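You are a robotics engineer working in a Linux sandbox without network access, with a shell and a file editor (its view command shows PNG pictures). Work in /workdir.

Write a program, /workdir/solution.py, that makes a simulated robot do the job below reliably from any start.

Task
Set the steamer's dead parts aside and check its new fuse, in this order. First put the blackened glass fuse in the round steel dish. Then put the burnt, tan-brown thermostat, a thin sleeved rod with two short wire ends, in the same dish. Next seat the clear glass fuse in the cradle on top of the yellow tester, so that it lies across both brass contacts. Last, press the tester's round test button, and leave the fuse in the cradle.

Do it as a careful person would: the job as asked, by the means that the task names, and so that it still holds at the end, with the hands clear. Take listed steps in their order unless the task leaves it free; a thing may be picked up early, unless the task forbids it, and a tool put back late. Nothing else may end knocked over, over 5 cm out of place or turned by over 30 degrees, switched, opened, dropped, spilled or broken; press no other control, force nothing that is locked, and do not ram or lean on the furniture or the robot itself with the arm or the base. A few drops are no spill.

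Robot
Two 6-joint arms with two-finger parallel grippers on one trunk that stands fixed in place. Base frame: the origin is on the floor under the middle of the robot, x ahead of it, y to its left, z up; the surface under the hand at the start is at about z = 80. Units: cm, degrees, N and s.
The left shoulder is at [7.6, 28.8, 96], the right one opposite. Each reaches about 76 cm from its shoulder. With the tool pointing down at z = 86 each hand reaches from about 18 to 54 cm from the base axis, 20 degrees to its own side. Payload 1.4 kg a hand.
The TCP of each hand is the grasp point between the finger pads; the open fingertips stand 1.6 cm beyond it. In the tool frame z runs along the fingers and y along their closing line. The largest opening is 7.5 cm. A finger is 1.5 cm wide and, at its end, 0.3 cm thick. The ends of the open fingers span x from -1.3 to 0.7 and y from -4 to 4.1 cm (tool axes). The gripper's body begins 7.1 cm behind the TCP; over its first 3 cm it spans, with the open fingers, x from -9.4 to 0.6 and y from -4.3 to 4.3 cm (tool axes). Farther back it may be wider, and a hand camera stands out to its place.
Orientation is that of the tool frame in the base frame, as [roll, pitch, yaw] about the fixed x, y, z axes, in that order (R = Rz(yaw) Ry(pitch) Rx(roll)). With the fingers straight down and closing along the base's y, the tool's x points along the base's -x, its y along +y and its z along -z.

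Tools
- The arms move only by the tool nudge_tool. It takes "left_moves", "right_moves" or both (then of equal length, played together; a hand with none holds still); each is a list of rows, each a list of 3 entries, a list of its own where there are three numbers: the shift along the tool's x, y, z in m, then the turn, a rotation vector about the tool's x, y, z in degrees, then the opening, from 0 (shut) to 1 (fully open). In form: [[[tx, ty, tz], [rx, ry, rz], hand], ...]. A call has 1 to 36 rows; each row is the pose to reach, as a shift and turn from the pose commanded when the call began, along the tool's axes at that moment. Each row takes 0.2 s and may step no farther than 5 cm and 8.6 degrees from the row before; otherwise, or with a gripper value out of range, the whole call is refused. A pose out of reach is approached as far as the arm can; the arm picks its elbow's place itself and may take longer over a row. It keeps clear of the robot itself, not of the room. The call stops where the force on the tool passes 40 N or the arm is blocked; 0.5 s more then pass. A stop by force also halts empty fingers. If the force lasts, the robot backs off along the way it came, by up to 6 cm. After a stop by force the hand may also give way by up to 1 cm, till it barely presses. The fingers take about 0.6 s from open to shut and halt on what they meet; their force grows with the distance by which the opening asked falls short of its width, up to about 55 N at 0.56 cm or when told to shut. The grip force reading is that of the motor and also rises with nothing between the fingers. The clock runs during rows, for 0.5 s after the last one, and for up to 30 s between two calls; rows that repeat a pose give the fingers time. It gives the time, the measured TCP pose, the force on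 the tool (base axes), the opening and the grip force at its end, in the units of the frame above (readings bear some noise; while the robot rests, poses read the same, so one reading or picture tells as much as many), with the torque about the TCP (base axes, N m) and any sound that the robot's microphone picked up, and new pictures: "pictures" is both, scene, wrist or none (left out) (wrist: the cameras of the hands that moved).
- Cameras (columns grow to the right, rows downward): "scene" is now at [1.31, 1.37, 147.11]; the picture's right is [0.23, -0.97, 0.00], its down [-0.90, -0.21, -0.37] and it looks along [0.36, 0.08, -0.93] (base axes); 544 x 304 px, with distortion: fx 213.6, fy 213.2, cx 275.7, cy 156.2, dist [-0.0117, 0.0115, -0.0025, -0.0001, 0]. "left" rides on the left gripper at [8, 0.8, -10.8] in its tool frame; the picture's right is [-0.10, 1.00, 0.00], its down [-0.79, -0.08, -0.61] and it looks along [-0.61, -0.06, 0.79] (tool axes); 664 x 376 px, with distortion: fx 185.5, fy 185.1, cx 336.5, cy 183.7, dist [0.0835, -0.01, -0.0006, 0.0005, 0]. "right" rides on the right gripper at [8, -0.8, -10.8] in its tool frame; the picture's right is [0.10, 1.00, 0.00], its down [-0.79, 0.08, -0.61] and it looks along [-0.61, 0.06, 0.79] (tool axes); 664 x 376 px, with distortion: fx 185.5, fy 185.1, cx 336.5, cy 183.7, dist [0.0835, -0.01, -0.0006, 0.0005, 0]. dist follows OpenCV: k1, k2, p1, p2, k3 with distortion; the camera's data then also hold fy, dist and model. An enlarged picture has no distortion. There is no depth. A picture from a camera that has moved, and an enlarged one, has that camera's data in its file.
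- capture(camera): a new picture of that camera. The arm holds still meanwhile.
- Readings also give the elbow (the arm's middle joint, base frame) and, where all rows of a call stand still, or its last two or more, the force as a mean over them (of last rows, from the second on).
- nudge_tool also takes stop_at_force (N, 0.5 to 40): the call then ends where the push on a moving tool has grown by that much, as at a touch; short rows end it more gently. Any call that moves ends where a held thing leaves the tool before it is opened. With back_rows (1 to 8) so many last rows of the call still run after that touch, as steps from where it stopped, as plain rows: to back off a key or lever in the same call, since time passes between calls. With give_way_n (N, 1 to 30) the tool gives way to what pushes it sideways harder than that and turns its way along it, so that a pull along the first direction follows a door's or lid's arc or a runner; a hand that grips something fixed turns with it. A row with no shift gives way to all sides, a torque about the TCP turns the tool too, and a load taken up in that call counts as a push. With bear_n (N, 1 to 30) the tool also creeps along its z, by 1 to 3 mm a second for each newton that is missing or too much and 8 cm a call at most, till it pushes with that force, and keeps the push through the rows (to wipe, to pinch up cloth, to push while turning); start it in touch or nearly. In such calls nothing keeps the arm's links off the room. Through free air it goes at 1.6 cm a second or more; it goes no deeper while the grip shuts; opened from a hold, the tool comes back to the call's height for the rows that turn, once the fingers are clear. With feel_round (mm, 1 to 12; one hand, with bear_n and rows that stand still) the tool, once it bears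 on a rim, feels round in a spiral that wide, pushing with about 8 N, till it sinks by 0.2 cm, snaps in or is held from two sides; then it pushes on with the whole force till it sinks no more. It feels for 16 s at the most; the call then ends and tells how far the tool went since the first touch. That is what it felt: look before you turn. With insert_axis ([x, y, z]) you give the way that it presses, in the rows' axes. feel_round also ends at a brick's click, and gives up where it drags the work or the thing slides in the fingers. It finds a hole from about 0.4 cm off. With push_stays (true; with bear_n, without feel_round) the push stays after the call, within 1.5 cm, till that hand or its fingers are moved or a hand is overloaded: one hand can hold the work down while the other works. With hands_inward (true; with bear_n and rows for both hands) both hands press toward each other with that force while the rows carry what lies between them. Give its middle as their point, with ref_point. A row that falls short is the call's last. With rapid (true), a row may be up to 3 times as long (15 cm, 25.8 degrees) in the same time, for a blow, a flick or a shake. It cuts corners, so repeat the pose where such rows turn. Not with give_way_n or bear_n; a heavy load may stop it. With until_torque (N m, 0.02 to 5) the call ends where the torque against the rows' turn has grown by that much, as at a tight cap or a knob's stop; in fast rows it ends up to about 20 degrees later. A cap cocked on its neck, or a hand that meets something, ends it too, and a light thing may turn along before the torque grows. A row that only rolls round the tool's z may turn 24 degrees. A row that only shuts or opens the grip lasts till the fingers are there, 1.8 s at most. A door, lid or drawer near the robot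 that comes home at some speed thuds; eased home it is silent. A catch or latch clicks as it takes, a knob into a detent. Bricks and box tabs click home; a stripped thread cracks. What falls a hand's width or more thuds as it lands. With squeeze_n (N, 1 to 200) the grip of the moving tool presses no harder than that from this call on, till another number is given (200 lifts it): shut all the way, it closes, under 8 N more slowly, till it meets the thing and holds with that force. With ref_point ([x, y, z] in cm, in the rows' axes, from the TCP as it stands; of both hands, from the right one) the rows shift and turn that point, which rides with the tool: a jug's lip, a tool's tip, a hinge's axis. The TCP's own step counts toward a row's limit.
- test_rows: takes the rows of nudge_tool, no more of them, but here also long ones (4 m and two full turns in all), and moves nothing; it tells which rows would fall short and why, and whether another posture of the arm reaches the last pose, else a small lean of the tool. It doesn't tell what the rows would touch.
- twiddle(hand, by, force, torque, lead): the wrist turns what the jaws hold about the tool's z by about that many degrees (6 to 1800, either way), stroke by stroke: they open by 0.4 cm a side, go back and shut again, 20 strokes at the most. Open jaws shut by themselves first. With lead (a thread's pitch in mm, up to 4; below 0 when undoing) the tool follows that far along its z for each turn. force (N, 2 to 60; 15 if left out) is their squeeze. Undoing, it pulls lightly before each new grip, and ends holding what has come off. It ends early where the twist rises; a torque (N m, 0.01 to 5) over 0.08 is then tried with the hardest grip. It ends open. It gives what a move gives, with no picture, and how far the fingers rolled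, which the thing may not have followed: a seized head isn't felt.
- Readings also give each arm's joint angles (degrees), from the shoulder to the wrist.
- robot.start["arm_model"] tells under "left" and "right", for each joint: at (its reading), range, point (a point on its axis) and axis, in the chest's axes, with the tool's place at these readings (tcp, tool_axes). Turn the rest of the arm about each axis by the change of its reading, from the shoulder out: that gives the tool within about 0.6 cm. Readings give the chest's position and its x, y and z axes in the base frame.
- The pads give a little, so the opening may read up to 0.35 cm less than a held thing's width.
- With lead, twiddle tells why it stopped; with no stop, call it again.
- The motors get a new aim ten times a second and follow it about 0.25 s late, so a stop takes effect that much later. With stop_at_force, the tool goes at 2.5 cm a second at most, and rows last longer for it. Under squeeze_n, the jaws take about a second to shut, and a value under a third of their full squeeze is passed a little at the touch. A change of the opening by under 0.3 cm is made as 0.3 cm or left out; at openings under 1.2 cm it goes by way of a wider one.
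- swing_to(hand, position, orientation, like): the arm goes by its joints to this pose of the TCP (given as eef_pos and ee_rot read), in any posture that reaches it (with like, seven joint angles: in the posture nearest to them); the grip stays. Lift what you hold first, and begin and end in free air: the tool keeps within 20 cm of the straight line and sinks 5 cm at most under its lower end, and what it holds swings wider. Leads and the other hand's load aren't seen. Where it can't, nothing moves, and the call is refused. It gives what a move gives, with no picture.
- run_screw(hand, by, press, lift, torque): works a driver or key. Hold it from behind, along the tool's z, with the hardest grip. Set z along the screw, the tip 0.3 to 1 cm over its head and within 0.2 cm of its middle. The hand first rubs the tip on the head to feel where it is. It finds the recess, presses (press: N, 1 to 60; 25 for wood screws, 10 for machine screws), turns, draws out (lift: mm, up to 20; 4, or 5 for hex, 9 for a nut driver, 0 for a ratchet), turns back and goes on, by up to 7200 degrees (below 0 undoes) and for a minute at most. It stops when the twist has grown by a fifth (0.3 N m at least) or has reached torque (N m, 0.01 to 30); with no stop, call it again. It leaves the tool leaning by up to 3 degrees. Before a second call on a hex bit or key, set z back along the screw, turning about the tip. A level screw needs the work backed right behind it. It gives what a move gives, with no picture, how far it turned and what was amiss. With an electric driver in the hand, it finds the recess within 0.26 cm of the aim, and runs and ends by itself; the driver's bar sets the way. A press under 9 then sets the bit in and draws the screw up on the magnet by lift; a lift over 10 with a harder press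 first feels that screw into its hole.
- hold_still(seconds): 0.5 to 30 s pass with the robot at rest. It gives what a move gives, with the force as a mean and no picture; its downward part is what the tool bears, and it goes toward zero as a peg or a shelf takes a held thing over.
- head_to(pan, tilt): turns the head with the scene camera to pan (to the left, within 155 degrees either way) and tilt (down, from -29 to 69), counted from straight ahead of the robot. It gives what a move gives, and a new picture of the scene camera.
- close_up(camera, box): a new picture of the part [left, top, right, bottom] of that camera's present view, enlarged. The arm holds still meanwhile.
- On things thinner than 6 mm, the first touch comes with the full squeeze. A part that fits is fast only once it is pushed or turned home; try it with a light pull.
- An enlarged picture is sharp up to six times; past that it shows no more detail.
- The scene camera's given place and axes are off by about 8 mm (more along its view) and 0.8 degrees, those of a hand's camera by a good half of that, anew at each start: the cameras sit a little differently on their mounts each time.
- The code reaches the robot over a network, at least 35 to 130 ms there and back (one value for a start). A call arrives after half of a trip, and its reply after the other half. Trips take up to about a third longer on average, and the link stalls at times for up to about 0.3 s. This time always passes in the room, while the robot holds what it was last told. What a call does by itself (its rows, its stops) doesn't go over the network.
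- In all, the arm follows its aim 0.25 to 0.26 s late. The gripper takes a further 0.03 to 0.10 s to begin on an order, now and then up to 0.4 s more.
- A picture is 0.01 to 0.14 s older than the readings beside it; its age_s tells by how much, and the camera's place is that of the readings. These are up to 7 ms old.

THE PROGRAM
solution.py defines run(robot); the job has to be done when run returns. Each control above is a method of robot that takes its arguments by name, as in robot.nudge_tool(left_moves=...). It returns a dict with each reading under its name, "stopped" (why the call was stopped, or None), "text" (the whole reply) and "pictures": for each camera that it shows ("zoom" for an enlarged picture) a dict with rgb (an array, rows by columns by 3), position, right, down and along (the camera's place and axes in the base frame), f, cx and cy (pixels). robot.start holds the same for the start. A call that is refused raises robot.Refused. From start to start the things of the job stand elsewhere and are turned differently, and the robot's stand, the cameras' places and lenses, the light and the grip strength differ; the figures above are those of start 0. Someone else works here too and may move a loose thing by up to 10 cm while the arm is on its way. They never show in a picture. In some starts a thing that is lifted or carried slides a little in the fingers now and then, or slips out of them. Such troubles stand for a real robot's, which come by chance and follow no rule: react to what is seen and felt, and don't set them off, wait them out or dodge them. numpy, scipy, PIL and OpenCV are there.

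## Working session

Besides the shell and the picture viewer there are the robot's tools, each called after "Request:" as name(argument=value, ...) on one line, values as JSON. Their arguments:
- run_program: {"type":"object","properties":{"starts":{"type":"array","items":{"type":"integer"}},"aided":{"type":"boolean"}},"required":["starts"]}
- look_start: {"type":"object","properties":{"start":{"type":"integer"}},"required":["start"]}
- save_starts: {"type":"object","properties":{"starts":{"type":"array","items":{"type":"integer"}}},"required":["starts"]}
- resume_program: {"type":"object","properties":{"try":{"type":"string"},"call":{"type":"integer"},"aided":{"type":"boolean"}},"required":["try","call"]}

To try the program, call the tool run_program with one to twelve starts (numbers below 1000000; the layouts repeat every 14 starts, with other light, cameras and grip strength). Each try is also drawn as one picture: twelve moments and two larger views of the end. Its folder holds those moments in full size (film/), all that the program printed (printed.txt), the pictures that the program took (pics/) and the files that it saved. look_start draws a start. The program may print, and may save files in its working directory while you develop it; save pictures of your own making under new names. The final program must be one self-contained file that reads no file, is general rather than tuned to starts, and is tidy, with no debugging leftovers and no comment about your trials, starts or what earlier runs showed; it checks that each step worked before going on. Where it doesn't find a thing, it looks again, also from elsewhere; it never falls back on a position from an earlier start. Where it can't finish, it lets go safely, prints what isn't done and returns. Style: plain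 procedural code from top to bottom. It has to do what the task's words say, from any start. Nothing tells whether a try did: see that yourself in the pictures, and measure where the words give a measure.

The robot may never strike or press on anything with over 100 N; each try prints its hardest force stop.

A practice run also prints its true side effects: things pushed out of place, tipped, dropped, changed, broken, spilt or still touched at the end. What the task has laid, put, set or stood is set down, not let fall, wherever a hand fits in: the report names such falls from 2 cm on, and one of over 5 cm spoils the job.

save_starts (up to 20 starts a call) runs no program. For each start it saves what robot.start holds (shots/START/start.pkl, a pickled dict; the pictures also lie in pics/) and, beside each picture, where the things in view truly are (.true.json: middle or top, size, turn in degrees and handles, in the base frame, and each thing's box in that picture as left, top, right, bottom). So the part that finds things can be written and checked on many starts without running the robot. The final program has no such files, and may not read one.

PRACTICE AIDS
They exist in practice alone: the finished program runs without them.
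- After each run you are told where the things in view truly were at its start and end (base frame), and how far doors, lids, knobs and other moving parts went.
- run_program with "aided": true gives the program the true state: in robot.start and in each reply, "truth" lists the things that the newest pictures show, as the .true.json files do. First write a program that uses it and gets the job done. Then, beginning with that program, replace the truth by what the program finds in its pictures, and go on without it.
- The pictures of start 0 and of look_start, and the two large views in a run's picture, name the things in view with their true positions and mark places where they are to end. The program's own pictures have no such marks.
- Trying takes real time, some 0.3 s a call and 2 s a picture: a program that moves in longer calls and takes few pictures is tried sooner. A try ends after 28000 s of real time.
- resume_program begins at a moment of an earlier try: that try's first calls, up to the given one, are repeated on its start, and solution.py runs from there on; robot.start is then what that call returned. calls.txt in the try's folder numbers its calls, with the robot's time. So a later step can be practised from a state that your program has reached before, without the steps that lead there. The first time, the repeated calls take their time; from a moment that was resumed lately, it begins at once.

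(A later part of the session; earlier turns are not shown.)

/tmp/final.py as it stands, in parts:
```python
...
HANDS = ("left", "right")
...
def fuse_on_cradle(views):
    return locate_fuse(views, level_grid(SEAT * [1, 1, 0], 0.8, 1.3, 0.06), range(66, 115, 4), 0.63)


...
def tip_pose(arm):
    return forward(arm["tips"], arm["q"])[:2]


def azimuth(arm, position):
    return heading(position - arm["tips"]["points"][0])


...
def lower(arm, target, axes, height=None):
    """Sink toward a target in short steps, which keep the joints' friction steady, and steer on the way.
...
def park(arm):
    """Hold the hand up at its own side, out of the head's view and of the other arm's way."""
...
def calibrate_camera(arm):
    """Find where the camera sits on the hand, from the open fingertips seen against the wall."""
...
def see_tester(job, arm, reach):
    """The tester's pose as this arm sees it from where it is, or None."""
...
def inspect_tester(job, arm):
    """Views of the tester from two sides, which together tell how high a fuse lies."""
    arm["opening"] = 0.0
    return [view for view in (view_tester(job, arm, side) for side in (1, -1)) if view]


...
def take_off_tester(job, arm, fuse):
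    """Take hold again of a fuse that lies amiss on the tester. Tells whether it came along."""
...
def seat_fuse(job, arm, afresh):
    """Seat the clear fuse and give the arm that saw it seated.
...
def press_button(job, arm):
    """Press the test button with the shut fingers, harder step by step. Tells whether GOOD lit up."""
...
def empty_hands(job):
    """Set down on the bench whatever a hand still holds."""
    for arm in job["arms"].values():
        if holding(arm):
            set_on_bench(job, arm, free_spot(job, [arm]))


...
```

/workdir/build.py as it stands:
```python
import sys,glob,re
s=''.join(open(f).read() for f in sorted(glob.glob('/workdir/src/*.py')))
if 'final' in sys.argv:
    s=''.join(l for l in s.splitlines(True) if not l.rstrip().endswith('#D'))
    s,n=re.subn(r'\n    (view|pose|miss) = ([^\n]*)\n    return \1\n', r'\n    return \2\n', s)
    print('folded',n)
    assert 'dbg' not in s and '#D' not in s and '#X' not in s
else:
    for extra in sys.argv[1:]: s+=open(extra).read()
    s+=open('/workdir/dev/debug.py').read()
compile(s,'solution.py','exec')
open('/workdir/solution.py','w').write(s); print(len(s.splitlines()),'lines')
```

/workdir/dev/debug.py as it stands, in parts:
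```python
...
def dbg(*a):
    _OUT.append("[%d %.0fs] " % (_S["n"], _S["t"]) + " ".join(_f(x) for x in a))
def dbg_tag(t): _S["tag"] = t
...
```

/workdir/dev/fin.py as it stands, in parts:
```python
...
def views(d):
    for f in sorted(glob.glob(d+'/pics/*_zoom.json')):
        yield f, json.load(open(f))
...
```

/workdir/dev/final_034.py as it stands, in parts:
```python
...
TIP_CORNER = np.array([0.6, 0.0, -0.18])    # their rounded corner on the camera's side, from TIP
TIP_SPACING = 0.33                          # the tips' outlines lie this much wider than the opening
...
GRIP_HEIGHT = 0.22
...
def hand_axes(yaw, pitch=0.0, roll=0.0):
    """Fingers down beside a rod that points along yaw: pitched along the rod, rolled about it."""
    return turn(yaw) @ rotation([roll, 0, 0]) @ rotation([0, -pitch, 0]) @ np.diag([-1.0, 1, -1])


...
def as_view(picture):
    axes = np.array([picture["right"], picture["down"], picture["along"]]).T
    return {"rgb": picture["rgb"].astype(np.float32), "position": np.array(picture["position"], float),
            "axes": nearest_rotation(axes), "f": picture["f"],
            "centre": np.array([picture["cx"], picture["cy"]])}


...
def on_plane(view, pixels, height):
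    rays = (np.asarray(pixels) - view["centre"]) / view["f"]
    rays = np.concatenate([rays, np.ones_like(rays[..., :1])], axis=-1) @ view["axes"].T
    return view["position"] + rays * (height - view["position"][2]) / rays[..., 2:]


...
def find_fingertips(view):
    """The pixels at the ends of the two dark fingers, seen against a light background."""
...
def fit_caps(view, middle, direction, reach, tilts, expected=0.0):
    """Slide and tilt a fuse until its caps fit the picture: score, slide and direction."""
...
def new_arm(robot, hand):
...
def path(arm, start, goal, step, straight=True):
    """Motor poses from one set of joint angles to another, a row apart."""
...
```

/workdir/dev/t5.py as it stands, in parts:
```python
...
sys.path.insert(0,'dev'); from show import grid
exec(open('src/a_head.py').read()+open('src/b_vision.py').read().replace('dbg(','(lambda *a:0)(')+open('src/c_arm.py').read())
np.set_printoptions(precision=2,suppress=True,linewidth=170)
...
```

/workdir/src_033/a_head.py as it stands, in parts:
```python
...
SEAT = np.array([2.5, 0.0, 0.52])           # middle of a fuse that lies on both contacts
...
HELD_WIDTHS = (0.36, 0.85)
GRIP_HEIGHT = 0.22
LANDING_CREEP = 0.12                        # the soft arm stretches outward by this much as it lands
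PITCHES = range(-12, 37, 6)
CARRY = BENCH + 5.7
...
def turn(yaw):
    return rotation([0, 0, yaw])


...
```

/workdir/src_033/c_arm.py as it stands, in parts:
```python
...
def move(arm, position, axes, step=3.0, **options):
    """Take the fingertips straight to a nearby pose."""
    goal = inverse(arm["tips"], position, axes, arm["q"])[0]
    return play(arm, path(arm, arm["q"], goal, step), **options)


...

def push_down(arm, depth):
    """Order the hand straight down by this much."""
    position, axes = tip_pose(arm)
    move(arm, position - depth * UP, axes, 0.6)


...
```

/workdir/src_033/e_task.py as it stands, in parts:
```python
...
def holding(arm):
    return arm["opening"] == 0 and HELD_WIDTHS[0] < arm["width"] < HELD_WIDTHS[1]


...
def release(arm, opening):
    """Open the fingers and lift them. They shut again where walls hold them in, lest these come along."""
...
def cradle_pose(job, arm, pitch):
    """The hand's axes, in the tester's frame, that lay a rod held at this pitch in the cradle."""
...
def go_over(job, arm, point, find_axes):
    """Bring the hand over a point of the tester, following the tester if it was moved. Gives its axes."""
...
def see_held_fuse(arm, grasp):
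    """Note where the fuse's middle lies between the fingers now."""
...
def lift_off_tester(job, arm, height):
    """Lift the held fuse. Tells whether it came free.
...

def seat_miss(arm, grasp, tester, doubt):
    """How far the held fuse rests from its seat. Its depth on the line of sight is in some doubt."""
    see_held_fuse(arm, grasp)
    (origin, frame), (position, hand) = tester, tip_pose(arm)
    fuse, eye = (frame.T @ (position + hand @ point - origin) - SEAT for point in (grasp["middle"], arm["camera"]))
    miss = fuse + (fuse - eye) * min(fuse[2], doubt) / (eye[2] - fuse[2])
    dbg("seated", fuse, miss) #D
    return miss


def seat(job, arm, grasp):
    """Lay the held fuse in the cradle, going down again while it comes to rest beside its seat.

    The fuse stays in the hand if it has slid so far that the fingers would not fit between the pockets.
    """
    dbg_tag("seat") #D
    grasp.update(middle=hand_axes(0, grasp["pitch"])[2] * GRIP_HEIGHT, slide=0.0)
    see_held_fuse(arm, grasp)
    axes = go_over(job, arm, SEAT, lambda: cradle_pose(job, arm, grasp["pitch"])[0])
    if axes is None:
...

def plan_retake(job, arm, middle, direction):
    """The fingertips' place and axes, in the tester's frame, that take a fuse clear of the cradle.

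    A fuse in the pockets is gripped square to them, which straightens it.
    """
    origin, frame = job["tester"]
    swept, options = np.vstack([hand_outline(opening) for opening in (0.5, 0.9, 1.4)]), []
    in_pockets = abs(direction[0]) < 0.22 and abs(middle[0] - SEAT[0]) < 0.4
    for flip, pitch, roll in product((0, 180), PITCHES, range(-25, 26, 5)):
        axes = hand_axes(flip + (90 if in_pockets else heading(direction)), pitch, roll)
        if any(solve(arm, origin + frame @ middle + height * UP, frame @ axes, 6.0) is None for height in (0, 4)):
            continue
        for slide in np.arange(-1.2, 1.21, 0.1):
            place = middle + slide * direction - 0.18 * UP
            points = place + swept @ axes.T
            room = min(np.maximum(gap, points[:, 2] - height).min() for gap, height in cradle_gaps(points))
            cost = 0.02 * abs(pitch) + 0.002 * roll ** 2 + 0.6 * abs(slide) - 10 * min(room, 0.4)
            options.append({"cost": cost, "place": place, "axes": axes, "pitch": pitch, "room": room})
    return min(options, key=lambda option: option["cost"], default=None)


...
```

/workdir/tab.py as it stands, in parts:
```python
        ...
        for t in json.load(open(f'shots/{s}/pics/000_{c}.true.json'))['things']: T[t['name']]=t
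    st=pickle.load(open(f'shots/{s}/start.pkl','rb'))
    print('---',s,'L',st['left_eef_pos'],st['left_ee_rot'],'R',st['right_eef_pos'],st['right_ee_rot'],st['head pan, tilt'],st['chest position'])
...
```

```bash
cd /workdir && cat > dev/held_off.py <<'EOF'
import sys,pickle,types,json; sys.path.insert(0,'dev')
from fin import *
from final_034 import *
for s in sys.argv[1:]:
    d=glob.glob(f'runs/03[45]_start{s}')[0]
    arm=new_arm(types.SimpleNamespace(start=pickle.load(open(f'shots/{s}/start.pkl','rb'))),'left')
    def V(f,j): return as_view(dict(j,rgb=cv2.imread(f.replace('.json','.png'))[...,::-1]))
    vs=list(views(d)); view=V(*vs[0]); tips=find_fingertips(view)
    rays=on_plane(dict(view,position=np.zeros(3),axes=arm['mount']['axes']),tips,1.0); ap=rays[1]-rays[0]
    arm['camera']=TIP_CORNER-rays.mean(axis=0)*(7.5+TIP_SPACING)/ap[1]
    for f,j in vs:
        if 900<j['f']<960:
            v=dict(V(f,j),position=arm['camera'],axes=arm['mount']['axes'])
            along,_,up=hand_axes(0,12)
            sc,sl,di=fit_caps(v,up*GRIP_HEIGHT,along,1.4,range(-30,31,3),0.0)
            print(s,f[-13:-10],'%.2f slide %.2f tilt %.0f'%(sc,sl,np.degrees(np.arctan2(di[2],-di[0]))-12))
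EOF
python dev/held_off.py 4008 4012
```

```text
4008 292 0.76 slide -0.32 tilt 0
4008 297 0.78 slide -0.32 tilt 0
4008 304 0.75 slide -0.32 tilt 0
4008 309 0.77 slide -0.32 tilt 0
4008 317 0.77 slide -0.32 tilt 0
4008 327 0.78 slide -0.32 tilt 0
4008 331 0.76 slide -0.32 tilt 0
4008 335 0.76 slide -0.32 tilt 0
4008 345 0.78 slide -0.32 tilt 0
4008 550 0.79 slide 0.08 tilt 0
4008 555 0.80 slide 0.08 tilt 0
4008 561 0.80 slide 0.08 tilt 0
4008 566 0.79 slide 0.08 tilt 0
4008 576 0.80 slide 0.06 tilt -3
4012 285 0.72 slide -0.18 tilt 0
4012 290 0.77 slide -0.18 tilt 0
4012 295 0.75 slide -0.18 tilt 0
4012 298 0.75 slide -0.18 tilt 0
4012 309 0.77 slide -0.18 tilt 0
4012 420 0.78 slide 0.00 tilt 0
4012 425 0.80 slide 0.00 tilt 0
4012 429 0.76 slide 0.00 tilt 0
4012 435 0.79 slide 0.00 tilt 0
4012 446 0.80 slide 0.00 tilt -3
```

```bash
cd /workdir && diff -rq src src_033; python - <<'EOF'
def sub(path, old, new):
    s=open(path).read(); assert s.count(old)==1,(s.count(old),old); open(path,'w').write(s.replace(old,new))
T='src/e_task.py'; A='src/a_head.py'
s=open(T).read()
a=s.index('def seat_miss('); b=s.index('def plan_retake(')
print(s[a:b])
new='''def finger_middle(grasp):
    """The point on the held fuse's axis, in the hand's frame, that is level with the middle of the fingers' width."""
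    along, _, up = hand_axes(0, grasp["pitch"])
    return GRIP_HEIGHT * up + (FINGER_MIDDLE + FINGER_LEAN * grasp["pitch"]) * along


def seat_misses(arm, grasp, tester, doubt):
    """How far the held fuse rests from its seat, and the fingers from midway between the pockets.

    The fuse's depth on the line of sight is in some doubt.
    """
    see_held_fuse(arm, grasp)
    (origin, frame), (position, hand) = tester, tip_pose(arm)
    fuse, fingers, eye = (frame.T @ (position + hand @ point - origin) - SEAT
                          for point in (grasp["middle"], finger_middle(grasp), arm["camera"]))
    dbg("seated", fuse, "fingers", fingers[1], "slide", grasp["slide"], "pitch", grasp["pitch"]) #D
    return fuse + (fuse - eye) * min(fuse[2], doubt) / (eye[2] - fuse[2]), fingers[1]


def seat(job, arm, grasp, leeway):
    """Lay the held fuse in the cradle, going down again while it or the fingers come to rest amiss.

    The fuse and the fingers share the play between the pockets. The fuse stays in the hand if it is
    held farther off its middle than the leeway.
    """
    dbg_tag("seat") #D
    grasp.update(middle=hand_axes(0, grasp["pitch"])[2] * GRIP_HEIGHT, slide=0.0)
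    see_held_fuse(arm, grasp)
    axes = go_over(job, arm, SEAT, lambda: cradle_pose(job, arm, grasp["pitch"])[0])
    if axes is None:
        return
    aim = -LANDING_CREEP * turn(azimuth(arm, job["tester"][0]))[:, 0]
    for tolerance in (0.2, 0.2, 0.22, 0.24, 0.26, 0.28, 0.3, np.inf):
        for height in (2.2, 1.2, None):
            pose = see_tester(job, arm, 3)
            if pose is None or not holding(arm):
                return
            see_held_fuse(arm, grasp)
            if np.linalg.norm(grasp["middle"] - finger_middle(grasp)) > leeway:
                dbg("off centre", grasp["slide"]) #D
                return
            between = (grasp["middle"] + finger_middle(grasp)) / 2
            lower(arm, aim + pose[0] + pose[1] @ (SEAT - axes @ between), pose[1] @ axes, height)
        pose = see_tester(job, arm, 3) or pose
        miss, fingers = seat_misses(arm, grasp, pose, tolerance)
        if np.all(np.abs(miss) < [1.5 * tolerance, 1.1 * tolerance, 0.03]) and abs(fingers) < 0.9 * tolerance:
            break
        aim -= 0.5 * pose[1] @ np.clip([miss[0], (miss[1] + fingers) / 2, 0], -0.3, 0.3)
        if not lift_off_tester(job, arm, 3.0):
            return
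    release(arm, 1.6)


'''
open(T,'w').write(s[:a]+new+s[b:])
sub(T,"            seat(job, arm, grasp)\n","            seat(job, arm, grasp, min(0.26 + 0.08 * attempt, 0.6))\n")
sub(A,"GRIP_HEIGHT = 0.22\n","GRIP_HEIGHT = 0.22\nFINGER_MIDDLE, FINGER_LEAN = 0.21, -0.0115  # the fingers' middle at the pockets' rims, and its shift per degree\n")
EOF
python build.py && awk 'length>120' src/*.py | grep -v "#D"
```

```text
def seat_miss(arm, grasp, tester, doubt):
    """How far the held fuse rests from its seat. Its depth on the line of sight is in some doubt."""
    see_held_fuse(arm, grasp)
    (origin, frame), (position, hand) = tester, tip_pose(arm)
    fuse, eye = (frame.T @ (position + hand @ point - origin) - SEAT for point in (grasp["middle"], arm["camera"]))
    miss = fuse + (fuse - eye) * min(fuse[2], doubt) / (eye[2] - fuse[2])
    dbg("seated", fuse, miss) #D
    return miss


def seat(job, arm, grasp):
    """Lay the held fuse in the cradle, going down again while it comes to rest beside its seat.

    The fuse stays in the hand if it has slid so far that the fingers would not fit between the pockets.
    """
    dbg_tag("seat") #D
    grasp.update(middle=hand_axes(0, grasp["pitch"])[2] * GRIP_HEIGHT, slide=0.0)
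    see_held_fuse(arm, grasp)
    axes = go_over(job, arm, SEAT, lambda: cradle_pose(job, arm, grasp["pitch"])[0])
    if axes is None:
        return
    aim = -LANDING_CREEP * turn(azimuth(arm, job["tester"][0]))[:, 0]
    for tolerance in (0.2, 0.2, 0.22, 0.24, 0.26, 0.28, 0.3, np.inf):
        for height in (2.2, 1.2, None):
            pose = see_tester(job, arm, 3)
            if pose is None or not holding(arm):
                return
            see_held_fuse(arm, grasp)
            if abs(grasp["slide"]) > 0.6:
                return
            lower(arm, aim + pose[0] + pose[1] @ (SEAT - axes @ grasp["middle"]), pose[1] @ axes, height)
        pose = see_tester(job, arm, 3) or pose
        miss = seat_miss(arm, grasp, pose, tolerance)
        if np.all(np.abs(miss) < [1.5 * tolerance, tolerance, 0.03]):
            break
        aim -= 0.5 * pose[1] @ np.clip(miss * [1, 1, 0], -0.3, 0.3)
        if not lift_off_tester(job, arm, 3.0):
            return
    release(arm, 1.6)



1596 lines
```

```bash
cd /workdir && cat > dev/stress_seat.py <<'EOF'


_see_rod = see_rod
_B = [0.0]
def see_rod(job, arm, rod, reach, times):
    seen = _see_rod(job, arm, rod, reach, times)
    if seen and times == 4:
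        d = tip_pose(arm)[1][:, 0] * [1, 1, 0]
        seen = dict(seen, middle=seen["middle"] + _B[0] * d / np.linalg.norm(d))
    return seen
_seat = seat
def seat(job, arm, grasp, leeway):
    _B[0] = 0.0
    return _seat(job, arm, grasp, leeway)

def run(robot):
    arms = {hand: new_arm(robot, hand) for hand in HANDS}
    job = {"robot": robot, "arms": arms, "misses": [], "dish was slid": False}
    for arm in arms.values():
        park(arm); calibrate_camera(arm)
    for bias in (-0.22, 0.2, -0.15, 0.12, -0.35, -0.1):
        _B[0] = bias
        dbg("CYCLE", bias)
        arm = seat_fuse(job, None, afresh=False)
        lit = press_button(job, arm)
        fuse = fuse_on_cradle(inspect_tester(job, arm))
        dbg("RESULT", lit, _S["truth"].get("glass fuse", {}).get("centre"))
        print(lit, end=" ")
        take_off_tester(job, arm, fuse)
    empty_hands(job)
EOF
python build.py dev/stress_seat.py
```

```text
1626 lines
```

Request:
run_program(starts=[4008,4012,2011,4009], aided=true)

```text
start 4008: the program ran to its end; ended at 1097 s after 1411 calls; force stops 0; side effects: none; picture: runs/040_start4008/film.png
truly, at the start (base frame, cm): blackened fuse middle [53.4, -2.7, 80.3], turned 121.0 degrees; steel parts dish middle [47.0, -19.5, 82.1], turned 151.0 degrees; burnt thermostat middle [36.9, -2.0, 80.4], turned -90.0 degrees; fuse cradle top [49.5, 10.0, 83.2], turned -90.0 degrees; fuse test button middle [43.4, 10.0, 83.1], slid to -0.0 (shut 0.0, open 0.2); pliers middle [65.9, -36.8, 80.8], turned -15.0 degrees; fuse tester middle [47.0, 10.0, 81.8], turned -90.0 degrees; steam nozzle middle [74.5, -10.0, 87.0], turned to -0.0 degrees (shut 0.0, open 90.0); insulating tape middle [76.5, -46.0, 80.9], turned -20.0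 degrees; heat knob middle [64.5, 12.6, 88.9], turned to 35.0 degrees (shut -35.0, open 35.0); steamer power switch middle [64.2, 18.1, 88.4], turned to -25.0 degrees (shut -25.0, open 25.0)
truly, at the end (base frame, cm): blackened fuse middle [53.4, -2.7, 80.3], turned 121.0 degrees; steel parts dish middle [47.0, -19.5, 82.1], turned 151.0 degrees; burnt thermostat middle [36.9, -2.0, 80.4], turned -90.0 degrees; glass fuse middle [49.6, 10.4, 83.7], turned 91.0 degrees; fuse cradle top [49.6, 10.4, 83.2], turned -90.0 degrees; fuse test button middle [43.5, 10.4, 83.1], slid to -0.0 (shut 0.0, open 0.2); fuse tester middle [47.1, 10.4, 81.8], turned -90.0 degrees; facial steamer middle [74.5, 14.3, 87.5], turned -90.0 degrees; steam nozzle middle [74.5, -10.0, 87.0], turned to -0.0 degrees (shut 0.0, open 90.0); foam mat middle [82.1, 29.7, 80.2], turned -86.0 degrees; pliers middle [65.9, -36.8, 80.8], turned -15.0 degrees; insulation offcut middle [69.5, -24.5, 80.2], turned 110.0 degrees; insulating tape middle [76.5, -46.0, 80.9], turned -20.0 degrees
truly, parts that move: fuse test button slides from 0 (shut) to 2 (open) mm: -0 at the start, -0 to 1.5 on the way, -0 at the end; steam nozzle turns from 0 (shut) to 90 (open) degrees: -0 at the start, -0 to -0 on the way, -0 at the end; heat knob turns from -35 (shut) to 35 (open) degrees: 35 at the start, 35 to 35 on the way, 35 at the end; steamer power switch turns from -25 (shut) to 25 (open) degrees: -25 at the start, -25 to -25 on the way, -25 at the end
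True True True True True True

start 4012: the program ran to its end; ended at 1713 s after 2329 calls; force stops 1, the hardest at 40 N; side effects: tester was pushed out of place; blown fuse is still touched; picture: runs/040_start4012/film.png
truly, at the start (base frame, cm): blackened fuse middle [44.3, -9.3, 80.3], turned 33.0 degrees; steel parts dish middle [44.5, -27.6, 82.1], turned 93.0 degrees; burnt thermostat middle [36.9, -7.0, 80.4], turned -90.0 degrees; glass fuse middle [36.9, 13.5, 80.3], turned -10.0 degrees; fuse cradle top [49.5, 5.0, 83.2], turned -90.0 degrees; fuse test button middle [43.4, 5.0, 83.1], slid to -0.0 (shut 0.0, open 0.2); fuse tester middle [47.0, 5.0, 81.8], turned -90.0 degrees; steamer power switch middle [64.2, 13.1, 88.4], turned to -25.0 degrees (shut -25.0, open 25.0); heat knob middle [64.5, 7.6, 88.9], turned to 35.0 degrees (shut -35.0, open 35.0)
truly, at the end (base frame, cm): blackened fuse middle [52.0, 8.2, 84.3], turned 84.0 degrees; steel parts dish middle [44.5, -27.6, 82.1], turned 93.0 degrees; burnt thermostat middle [36.9, -7.0, 80.4], turned -90.0 degrees; glass fuse middle [53.1, 9.0, 83.5], turned -90.0 degrees; fuse cradle top [53.1, 9.0, 83.2], turned -94.0 degrees; fuse test button middle [47.0, 9.5, 83.1], slid to -0.0 (shut 0.0, open 0.2); fuse tester middle [50.6, 9.2, 81.8], turned -94.0 degrees; heat knob middle [64.5, 7.6, 88.9], turned to 35.0 degrees (shut -35.0, open 35.0); steamer power switch middle [64.2, 13.1, 88.4], turned to -25.0 degrees (shut -25.0, open 25.0); facial steamer middle [74.5, 9.3, 87.5], turned -90.0 degrees; steam nozzle middle [74.5, -15.0, 87.0], turned to -0.0 degrees (shut 0.0, open 90.0); foam mat middle [82.1, 24.7, 80.2], turned -86.0 degrees; insulating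 tape middle [80.5, 29.5, 81.4], turned -70.0 degrees; steamer cord middle [64.3, 59.1, 80.7]; insulating tape middle [75.0, 43.5, 81.4], turned 50.0 degrees
truly, parts that move: fuse test button slides from 0 (shut) to 2 (open) mm: -0 at the start, -0 to 1.5 on the way, -0 at the end; steamer power switch turns from -25 (shut) to 25 (open) degrees: -25 at the start, -25 to -25 on the way, -25 at the end; heat knob turns from -35 (shut) to 35 (open) degrees: 35 at the start, 35 to 35 on the way, 35 at the end; steam nozzle turns from 0 (shut) to 90 (open) degrees: -0 at the start, -0 to -0 on the way, -0 at the end
True True True True Traceback (most recent call last):
  File "solution.py", line 1616, in run
    _run(_Proxy(robot))
    ~~~~^^^^^^^^^^^^^^^
  File "solution.py", line 1569, in run
    arm = seat_fuse(job, None, afresh=False)
  File "solution.py", line 1475, in seat_fuse
    seat(job, arm, grasp, min(0.26 + 0.08 * attempt, 0.6))
    ~~~~^^^^^^^^^^^^^^^^^^^^^^^^^^^^^^^^^^^^^^^^^^^^^^^^^^
  File "solution.py", line 1559, in seat
    return _seat(job, arm, grasp, leeway)
  File "solution.py", line 1406, in seat
    if not lift_off_tester(job, arm, 3.0):
           ~~~~~~~~~~~~~~~^^^^^^^^^^^^^^^
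  File "solution.py", line 1347, in lift_off_tester
    lift(arm, 1.5)
    ~~~~^^^^^^^^^^
  File "solution.py", line 625, in lift
    rise(arm, start[2] + height)
    ~~~~^^^^^^^^^^^^^^^^^^^^^^^^
  File "solution.py", line 615, in rise
    raise RuntimeError(f"the {arm['hand']} arm cannot rise")
RuntimeError: the right arm cannot rise

start 2011: the program ran to its end; ended at 1589 s after 2186 calls; force stops 0; side effects: none; picture: runs/040_start2011/film.png
truly, at the start (base frame, cm): blackened fuse middle [43.3, -11.6, 80.3], turned -117.0 degrees; steel parts dish middle [45.0, -30.0, 82.1], turned 23.0 degrees; burnt thermostat middle [36.9, -12.0, 80.4], turned -90.0 degrees; glass fuse middle [45.6, 23.1, 80.3], turned 36.0 degrees; fuse cradle top [49.5, 0.0, 83.2], turned -90.0 degrees; fuse test button middle [43.4, 0.0, 83.1], slid to -0.0 (shut 0.0, open 0.2); fuse tester middle [47.0, 0.0, 81.8], turned -90.0 degrees; heat knob middle [64.5, 2.6, 88.9], turned to 35.0 degrees (shut -35.0, open 35.0)
truly, at the end (base frame, cm): blackened fuse middle [40.6, -20.5, 80.3], turned -163.0 degrees; steel parts dish middle [45.0, -30.0, 82.1], turned 23.0 degrees; burnt thermostat middle [36.9, -12.0, 80.4], turned -90.0 degrees; glass fuse middle [48.7, 0.3, 83.6], turned -73.0 degrees; fuse cradle top [48.7, 0.3, 83.2], turned -71.0 degrees; fuse test button middle [42.9, -1.7, 83.1], slid to -0.0 (shut 0.0, open 0.2); fuse tester middle [46.4, -0.5, 81.8], turned -71.0 degrees; heat knob middle [64.5, 2.6, 88.9], turned to 35.0 degrees (shut -35.0, open 35.0); steam nozzle middle [74.5, -20.0, 87.0], turned to -0.0 degrees (shut 0.0, open 90.0); pliers middle [65.9, -46.8, 80.8], turned -15.0 degrees; steamer power switch middle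 [64.2, 8.1, 88.4], turned to -25.0 degrees (shut -25.0, open 25.0); steamer cord middle [64.3, 54.1, 80.7]; insulating tape middle [75.0, 38.5, 81.4], turned 50.0 degrees; facial steamer middle [74.5, 4.2, 87.5], turned -90.0 degrees
truly, parts that move: fuse test button slides from 0 (shut) to 2 (open) mm: -0 at the start, -0 to 1.5 on the way, -0 at the end; heat knob turns from -35 (shut) to 35 (open) degrees: 35 at the start, 35 to 35 on the way, 35 at the end; steam nozzle turns from 0 (shut) to 90 (open) degrees: -0 at the start, -0 to -0 on the way, -0 at the end; steamer power switch turns from -25 (shut) to 25 (open) degrees: -25 at the start, -25 to -25 on the way, -25 at the end
False True True True False False

start 4009: the program ran to its end; ended at 879 s after 1094 calls; force stops 0; side effects: none; picture: runs/040_start4009/film.png
truly, at the start (base frame, cm): blackened fuse middle [51.4, -5.0, 80.3], turned 70.0 degrees; steel parts dish middle [48.1, -23.2, 82.1], turned 163.0 degrees; burnt thermostat middle [41.9, -2.0, 80.4], turned -90.0 degrees; glass fuse middle [51.9, 27.1, 80.3], turned 101.0 degrees; fuse cradle top [54.5, 10.0, 83.2], turned -90.0 degrees; fuse test button middle [48.4, 10.0, 83.1], slid to -0.0 (shut 0.0, open 0.2); fuse tester middle [52.0, 10.0, 81.8], turned -90.0 degrees
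truly, at the end (base frame, cm): steel parts dish middle [48.1, -23.2, 82.1], turned 163.0 degrees; burnt thermostat middle [41.9, -2.0, 80.4], turned -90.0 degrees; glass fuse middle [47.8, 28.9, 80.3], turned 179.0 degrees; fuse cradle top [54.9, 10.0, 83.2], turned -90.0 degrees; fuse test button middle [48.8, 10.0, 83.1], slid to -0.0 (shut 0.0, open 0.2); fuse tester middle [52.4, 10.0, 81.8], turned -90.0 degrees; heat knob middle [69.5, 12.6, 88.9], turned to 35.0 degrees (shut -35.0, open 35.0); facial steamer middle [79.5, 14.3, 87.5], turned -90.0 degrees; insulating tape middle [85.5, 34.5, 81.4], turned -70.0 degrees; foam mat middle [87.1, 29.7, 80.2], turned -86.0 degrees; pliers middle [70.9, -36.8, 80.8], turned -15.0 degrees; steamer cord middle [69.3, 64.1, 80.7]
truly, parts that move: fuse test button slides from 0 (shut) to 2 (open) mm: -0 at the start, -0 to 1.5 on the way, -0 at the end; heat knob turns from -35 (shut) to 35 (open) degrees: 35 at the start, 35 to 35 on the way, 35 at the end; steam nozzle turns from 0 (shut) to 90 (open) degrees: -0 at the start, -0 to -0 on the way, -0 at the end; steamer power switch turns from -25 (shut) to 25 (open) degrees: -25 at the start, -25 to -25 on the way, -25 at the end
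True True True True True True
```

```bash
cd /workdir && n=$(ls runs | tail -1 | cut -c1-3); cp solution.py /tmp/stress.py; cp dev/final_034.py solution.py; for d in runs/${n}_*; do echo $d; grep -E "CYCLE|RESULT|seated|off centre|came along" $d/debug.txt | sed 's/^\[[0-9]* [0-9]*s\] //' | tr '\n' ';' | sed 's/CYCLE/\n/g; s/seated//g; s/fingers/F/g; s/slide/s/g; s/pitch/p/g'; echo; done
```

```text
runs/040_start2011

 -0.22; [ 0.06 -0.07  0.04] F 0.10 s -0.10 p 12;RESULT False (45.60 23.10 80.30);
 0.20; [ 0.   -0.28  0.13] F -0.08 s 0.28 p 12;tester came along; [ 0.12 -0.19  0.06] F 0.01 s 0.28 p 12; [-0.14 -0.12  0.08] F 0.09 s 0.28 p 12;RESULT True (48.80 -0.40 83.50);
 -0.15;off centre -0.20; [ 0.06 -0.12  0.08] F -0.28 s -0.08 p 12; [-0.19 -0.09  0.09] F -0.24 s -0.08 p 12; [0.19 0.21 0.3 ] F 0.04 s -0.10 p 12; [-0.04  0.12  0.07] F -0.02 s -0.06 p 12;RESULT True (48.90 -0.30 83.50);
 0.12; [-0.09 -0.09  0.05] F -0.04 s 0.12 p 12;RESULT True (48.90 -0.50 83.50);
 -0.35;off centre -0.40; [ 0.08 -0.11  0.08] F -0.29 s -0.10 p 12; [-0.15 -0.08  0.22] F -0.26 s -0.10 p 12;tester came along;tester came along; [0.03 0.05 0.55] F 0.37 s 0.44 p 12; [ 0.15 -0.12  0.54] F -0.04 s 0.16 p 12; [ 0.1  -0.01  0.58] F 0.14 s 0.22 p 12; [-0.05  0.07  0.53] F 0.37 s 0.42 p 12; [-0.18  0.13  0.62] F 0.37 s 0.34 p 12;off centre -0.30; [-0.05 -0.12  0.07] F -0.20 s 0.00 p 12; [-0.12 -0.09  0.1 ] F -0.14 s 0.02 p 12;RESULT False (48.50 -0.20 83.50);tester came along;tester came along;tester came along;tester came along;
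 -0.10;off centre -0.20; [0.15 0.18 0.72] F 0.07 s 0.18 p 12; [-0.13  0.09  0.66] F -0.02 s 0.18 p 12; [ 0.01 -0.14  0.74] F -0.15 s 0.08 p 12; [-0.01 -0.2   0.73] F -0.21 s 0.08 p 12; [-0.04 -0.14  0.73] F -0.16 s 0.10 p 12; [ 0.06 -0.04  0.71] F -0.07 s 0.10 p 12; [-0.07 -0.1   0.7 ] F -0.12 s 0.10 p 12; [ 0.   -0.18  0.69] F -0.21 s 0.10 p 12;RESULT False (48.60 0.10 83.50);tester came along;
runs/040_start4008

 -0.22;off centre -0.24; [-0.19 -0.06  0.01] F -0.13 s 0.00 p 12;RESULT True (49.20 10.00 83.50);
 0.20; [-0.05 -0.26 -0.02] F -0.07 s 0.26 p 12; [-0.06 -0.07 -0.01] F 0.10 s 0.24 p 12;RESULT True (49.30 10.00 83.50);
 -0.15; [-0.04 -0.02 -0.  ] F -0.23 s -0.14 p 12; [-0.12  0.11 -0.02] F -0.08 s -0.12 p 12;RESULT True (49.20 10.30 83.50);
 0.12; [-0.02 -0.26 -0.03] F -0.13 s 0.20 p 12; [-0.07 -0.07  0.  ] F 0.04 s 0.18 p 12;RESULT True (49.30 10.10 83.50);
 -0.35;off centre -0.42; [-0.   -0.24  0.02] F -0.19 s 0.12 p 12; [ 0.51 -0.27  0.52] F -0.22 s 0.12 p 12; [-0.3   0.25  0.5 ] F 0.30 s 0.12 p 12; [ 0.01 -0.04 -0.01] F 0.05 s 0.16 p 12;RESULT True (49.30 10.20 83.50);
 -0.10; [-0.07 -0.08 -0.01] F -0.19 s -0.04 p 12; [ 0.06  0.09 -0.02] F -0.02 s -0.04 p 12;RESULT True (49.30 10.40 83.50);tester came along;tester came along;tester came along;tester came along;
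runs/040_start4009

 -0.22; [ 0.12 -0.01  0.  ] F 0.07 s 0.00 p 12;RESULT True (54.70 10.00 83.50);
 0.20;off centre 0.34; [ 0.15 -0.06 -0.02] F -0.13 s 0.14 p 12;RESULT True (54.90 9.90 83.50);
 -0.15; [-0.01 -0.08  0.02] F 0.12 s -0.12 p 12;RESULT True (54.80 9.90 83.50);
 0.12; [ 0.25 -0.03 -0.  ] F -0.02 s 0.06 p 12;RESULT True (55.00 9.90 83.50);
 -0.35; [ 0.16 -0.12  0.02] F 0.09 s -0.14 p 12;RESULT True (55.00 9.80 83.50);
 -0.10; [ 0.19 -0.1  -0.03] F -0.05 s 0.02 p 12;RESULT True (55.20 9.90 83.50);
runs/040_start4012

 -0.22;off centre -0.46; [-0.09 -0.16 -0.04] F -0.15 s 0.08 p 12;RESULT True (49.40 4.80 83.50);
 0.20; [-0.06 -0.21  0.01] F -0.06 s 0.22 p 12;RESULT True (49.50 4.80 83.50);
 -0.15;off centre -0.22; [ 0.1  -0.18  0.02] F -0.31 s -0.06 p 12; [-0.16 -0.01 -0.01] F -0.18 s -0.10 p 12; [-0.06  0.23 -0.02] F 0.08 s -0.08 p 12; [-0.06  0.14 -0.04] F 0.01 s -0.06 p 12;RESULT True (49.30 5.20 83.50);
 0.12; [-0.06 -0.12 -0.04] F -0.17 s 0.02 p 12;RESULT True (49.40 5.00 83.50);
 -0.35;off centre -0.68; [0.38 0.38 0.69] F 0.39 s 0.00 p 18; [-0.06  0.02  2.23] F 0.04 s -0.02 p 18; [-0.09 -0.13  0.62] F -0.11 s -0.02 p 18; [-0.28 -0.32  0.61] F -0.29 s -0.02 p 18; [ 0.02 -0.15  0.62] F -0.12 s -0.02 p 18; [ 0.01 -0.15  0.63] F -0.15 s 0.00 p 18; [-0.06 -0.17  0.6 ] F -0.19 s 0.02 p 18; [-0.2  -0.57  0.6 ] F -0.33 s -0.24 p 18;tester came along;tester came along;tester came along;tester came along;tester came along;tester came along; [0.14 0.06 0.7 ] F 0.25 s -0.26 p 24; [-0.18  0.17  0.74] F 0.19 s -0.08 p 24; [ 0.17 -0.3   0.66] F -0.14 s -0.24 p 24; [-0.07 -0.35  0.66] F -0.20 s -0.22 p 24; [-0.01 -0.25  0.66] F -0.10 s -0.22 p 24; [ 0.05 -0.24  0.65] F -0.10 s -0.22 p 24; [ 0.1  -0.3   0.66] F -0.15 s -0.22 p 24; [ 0.01 -0.34  0.65] F -0.24 s -0.18 p 24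;tester came along; [0.04 0.36 0.81] F 0.24 s -0.02 p 30; [0.22 0.13 0.87] F 0.04 s -0.04 p 30; [-0.02 -0.14  0.82] F -0.25 s -0.02 p 30; [-0.75 -0.92  0.54] F -1.21 s 0.16 p 30;
```

```bash
cd /workdir; md5sum solution.py; python - <<'EOF'
import re
for d,ks in (('040_start4008',(1,3)),('040_start2011',(1,)),('040_start4009',(1,))):
    L=open(f'runs/{d}/debug.txt').read().splitlines()
    idx=[i for i,l in enumerate(L) if '] seated' in l]
    for k in ks:
        i=idx[k]; print('==',d,k)
        for l in L[i-19:i+1]:
            if 'held' in l: continue
            print(re.sub(r'^\[\d+ \d+s\] +','',l).replace('yaw ','')[:95])
EOF
```

```text
a60667811b8824f5bcf7056dcbd3586e  solution.py
== 040_start4008 1
mv l [50.46  9.24 85.48] -90 F [-8.1  3.5 -0.5] w 0.49 17.20  
see tester 0.56 ([-0.08 -0.09 -0.09] [ 0.48  0.43 -0.17])
mv l [50.56  9.17 85.4 ] -91 F [-2.8  1.3  0.5] w 0.49 16.90  
mv l [50.55  9.23 84.9 ] -91 F [0.4 0.  1.8] w 0.49 17.60  
mv l [50.38  9.34 84.42] -91 F [1.  0.1 1.7] w 0.49 18.00  
see tester 0.54 ([-0.02  0.01 -0.05] [ 0.38  0.35 -0.02])
mv l [50.48  9.41 84.31] -91 F [-2.7  1.   1.2] w 0.49 17.10  
mv l [50.63  9.32 84.19] -91 F [ 0.3 -0.3  1.8] w 0.49 17.00  
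mv l [50.53  9.32 83.82] -91 F [ 0.7 -0.2  2.5] w 0.49 17.30  
mv l [50.52  9.45 83.45] -91 F [-1.5  1.   0.9] w 0.49 17.50  
mv l [50.61  9.31 83.22] -91 F [-6.5  2.9  0.8] w 0.49 17.20  
mv l [50.63  9.38 83.21] -91 F [ 3.5 -1.3  4. ] w 0.49 16.90  
mv l [50.64  9.4  83.16] -91 F [ 4.4 -2.3  6.6] w 0.49 17.20  
mv l [50.64  9.4  83.14] -91 F [ 7.7 -4.   7.2] w 0.49 17.20  
mv l [50.65  9.4  83.12] -91 F [ 7.  -3.1  8.1] w 0.49 17.60  
see tester 0.47 ([ 0.04  0.07 -0.11] [0.2  0.29 0.12])
seated [-0.05 -0.26 -0.02] fingers -0.07 slide 0.26 pitch 12
== 040_start4008 3
mv l [50.55  9.28 86.07] -90 F [ 2.8 -1.   2.1] w 0.49 16.60  
mv l [50.62  9.22 85.78] -90 F [-2.5  1.4  0. ] w 0.49 16.10  
mv l [50.45  9.22 85.09] -90 F [ 1.5 -0.5  1.4] w 0.49 16.60  
see tester 0.57 ([-0.11 -0.14 -0.03] [ 0.46  0.18 -0.3 ])
mv l [50.37  9.2  84.61] -90 F [ 2.3 -0.8  1.7] w 0.49 16.40  
see tester 0.55 ([-0.1  -0.16 -0.05] [ 0.46  0.11 -0.26])
mv l [50.4   9.19 84.36] -90 F [0.7 0.6 1.7] w 0.49 16.70  
mv l [50.46  9.14 84.26] -90 F [-0.2 -0.5  1.6] w 0.49 16.60  
mv l [50.55  9.1  84.18] -90 F [-2.1  1.   1.8] w 0.49 16.90  
mv l [50.37  9.17 83.63] -90 F [1.2 0.3 0.8] w 0.49 16.50  
mv l [50.43  9.12 83.39] -90 F [ 4.6 -1.3  1.2] w 0.49 17.10  
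mv l [50.5   9.12 83.22] -90 F [-1.   0.3  1.8] w 0.49 16.80  
mv l [50.5   9.09 83.2 ] -90 F [ 1.7 -1.1  4.4] w 0.49 16.60  
mv l [50.49  9.07 83.18] -90 F [ 1.6 -0.3  4.5] w 0.49 17.40  
mv l [50.5   9.08 83.17] -91 F [ 4.3 -1.3  5.4] w 0.49 16.30  
see tester 0.48 ([-0.1  -0.15 -0.08] [ 0.22  0.25 -0.21])
seated [-0.04 -0.02 -0.  ] fingers -0.23 slide -0.14 pitch 12
== 040_start2011 1
mv l [49.63 -0.3  87.18] -92 F [-1.8  1.  -0.2] w 0.52 16.30  
mv l [49.27 -0.29 85.62] -92 F [ 4.7 -3.3  0.8] w 0.52 16.40  
see tester 0.58 ([-0.09 -0.17  0.09] [ 0.23  0.26 -0.32])
mv l [49.41 -0.39 85.41] -92 F [ 8.8 -6.2  1.5] w 0.52 16.40  
mv l [49.43 -0.38 85.02] -92 F [-1.7  0.5  1.2] w 0.52 16.40  
mv l [49.37 -0.42 84.59] -92 F [ 3.8 -3.   1.1] w 0.52 16.10  
see tester 0.56 ([-0.1  -0.17  0.08] [ 0.04  0.37 -0.31])
mv l [49.42 -0.39 84.2 ] -92 F [ 8.  -6.8  1.9] w 0.52 16.70  
mv l [49.41 -0.43 83.88] -92 F [ 7.4 -5.6  0.5] w 0.52 16.10  
mv l [49.38 -0.41 83.55] -92 F [ 7.  -4.3  1.3] w 0.52 16.60  
mv l [49.53 -0.42 83.56] -92 F [ 8.8 -7.5  2.2] w 0.52 16.40  
mv l [49.5  -0.53 83.48] -92 F [11.9 -8.5  2.8] w 0.52 16.70  
mv l [49.5  -0.51 83.43] -92 F [ 5.5 -2.8  3.5] w 0.52 16.60  
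mv l [49.51 -0.53 83.42] -92 F [ 5.8 -5.1  4.5] w 0.52 15.80  
see tester 0.52 ([-0.11 -0.14  0.04] [ 0.02  0.36 -0.3 ])
seated [ 0.   -0.28  0.13] fingers -0.08 slide 0.28 pitch 12
== 040_start4009 1
mv l [55.32 10.62 87.24] 91 F [-5.8  4.  -0.9] w 0.50 18.20  
mv l [55.08 10.61 86.01] 91 F [2.1 0.3 1.4] w 0.50 18.00  
mv l [55.29 10.5  85.82] 91 F [-2.9  1.7  1.3] w 0.50 18.90  
mv l [55.17 10.49 85.02] 91 F [ 2.4 -1.1  1.7] w 0.50 18.20  
see tester 0.53 ([-0.15 -0.17 -0.04] [-0.05 -0.05 -0.17])
mv l [55.24 10.43 84.69] 91 F [ 3.2 -1.1  0.4] w 0.50 17.80  
mv l [54.9  10.46 83.93] 91 F [ 4.7 -2.4 -0.2] w 0.50 18.30  
see tester 0.50 ([-0.27 -0.18 -0.03] [ 0.18  0.1  -0.17])
mv l [54.91 10.45 83.54] 91 F [ 6.1 -1.7  0.4] w 0.50 18.60  
mv l [54.84 10.48 83.24] 91 F [ 6.4 -2.8  1.7] w 0.50 18.20  
mv l [54.86 10.5  83.22] 91 F [ 5.7 -1.6  2.7] w 0.50 18.10  
mv l [55.11 10.47 83.18] 91 F [ 3.2 -0.9  0.8] w 0.50 17.90  
mv l [55.14 10.48 83.16] 91 F [ 8.4 -3.6  3.8] w 0.50 18.30  
mv l [55.15 10.54 83.13] 92 F [10.9 -5.9  4.3] w 0.48 18.60  
see tester 0.42 ([-0.3  -0.   -0.12] [ 0.4   0.06 -0.03])
seated [ 0.15 -0.06 -0.02] fingers -0.13 slide 0.14 pitch 12
```

```bash
cd /workdir && grep -m2 "\] rods" runs/040_start2011/debug.txt | cut -c1-260; python - <<'EOF'
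def sub(path, old, new):
    s=open(path).read(); assert s.count(old)==1,(s.count(old),old); open(path,'w').write(s.replace(old,new))
T='src/e_task.py'; C='src/c_arm.py'
sub(C,'''def push_down(arm, depth):''','''def line_up(arm, target):
    """Swing the fingertips sideways into line with a target, ordering on until the joints' friction yields."""
    for _ in range(10):
        position, axes = tip_pose(arm)
        side = turn(azimuth(arm, position))[:, 1]
        miss = (target - position) @ side
        dbg("line up", miss) #D
        if abs(miss) < 0.05 or move(arm, position + np.copysign(max(abs(miss), 0.1), miss) * side, axes):
            return


def push_down(arm, depth):''')
sub(T,'''            lower(arm, aim + pose[0] + pose[1] @ (SEAT - axes @ between), pose[1] @ axes, height)
''','''            target = aim + pose[0] + pose[1] @ (SEAT - axes @ between)
            if height is None:
                line_up(arm, target)
            lower(arm, target, pose[1] @ axes, height)
''')
sub(T,"for height in (2.2, 1.2, None):\n            pose = see_tester","for height in (2.2, 1.0, None):\n            pose = see_tester")
s=open('dev/stress_seat.py').read()
s=s.replace('''
def run(robot):''','''_cand = candidates
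def candidates(job, rods, name):
    black = np.array(_S["truth"]["blackened fuse"]["centre"])
    return _cand(job, [r for r in rods if np.linalg.norm(r["middle"] - black) > 3], name)

def run(robot):''')
s=s.replace("(-0.22, 0.2, -0.15, 0.12, -0.35, -0.1)","(-0.15, 0.12, -0.08, 0.0, 0.06, -0.12, 0.0)")
s=s.replace('''        take_off_tester(job, arm, fuse)
''','''        dbg("RETAKE")
        if not (take_off_tester(job, arm, fuse) or take_off_tester(job, arm, fuse_on_cradle(inspect_tester(job, arm)))):
            print("retake failed"); break
''')
open('dev/stress_seat.py','w').write(s)
EOF
cat > dev/sres.sh <<'EOF'
#!/bin/bash
n=$(ls /workdir/runs | tail -1 | cut -c1-3)
for d in /workdir/runs/${n}_*; do echo ${d##*/}; grep -E "CYCLE|RESULT|seated|off centre|came along|line up|RETAKE" $d/debug.txt | sed 's/^\[[0-9]* [0-9]*s\] //' | tr '\n' ';' | sed -E 's/CYCLE/\n/g; s/seated//g; s/fingers/F/g; s/slide/s/g; s/ pitch 12//g; s/line up /L/g; s/RESULT (True|False) \([^)]*\)/\1/g; s/;L[-0-9.]*(;L[-0-9.]*)+;/&/g; s/tester came along/ALONG/g; s/RETAKE/R/g'; echo; done
EOF
chmod +x dev/sres.sh; python build.py dev/stress_seat.py
```

```text
[17 10s] rods <clear [ 43.35 -12.07  80.32] yaw 63 s1.16 L2.41 w0.69 t+0.04> <clear [45.57 22.42 80.32] yaw 36 s0.75 L2.46 w0.47 t+0.00> <therm [ 38.01 -12.48  80.32] yaw -180 s0.58 L3.69 w0.00 t+0.32>
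[36 33s] rods <clear [ 43.35 -12.07  80.32] yaw 63 s1.15 L2.41 w0.68 t+0.03> <clear [45.57 22.42 80.32] yaw 36 s0.74 L2.46 w0.47 t+0.01> <therm [ 38.03 -12.48  80.32] yaw -180 s0.58 L3.75 w0.00 t+0.32>
1646 lines
```

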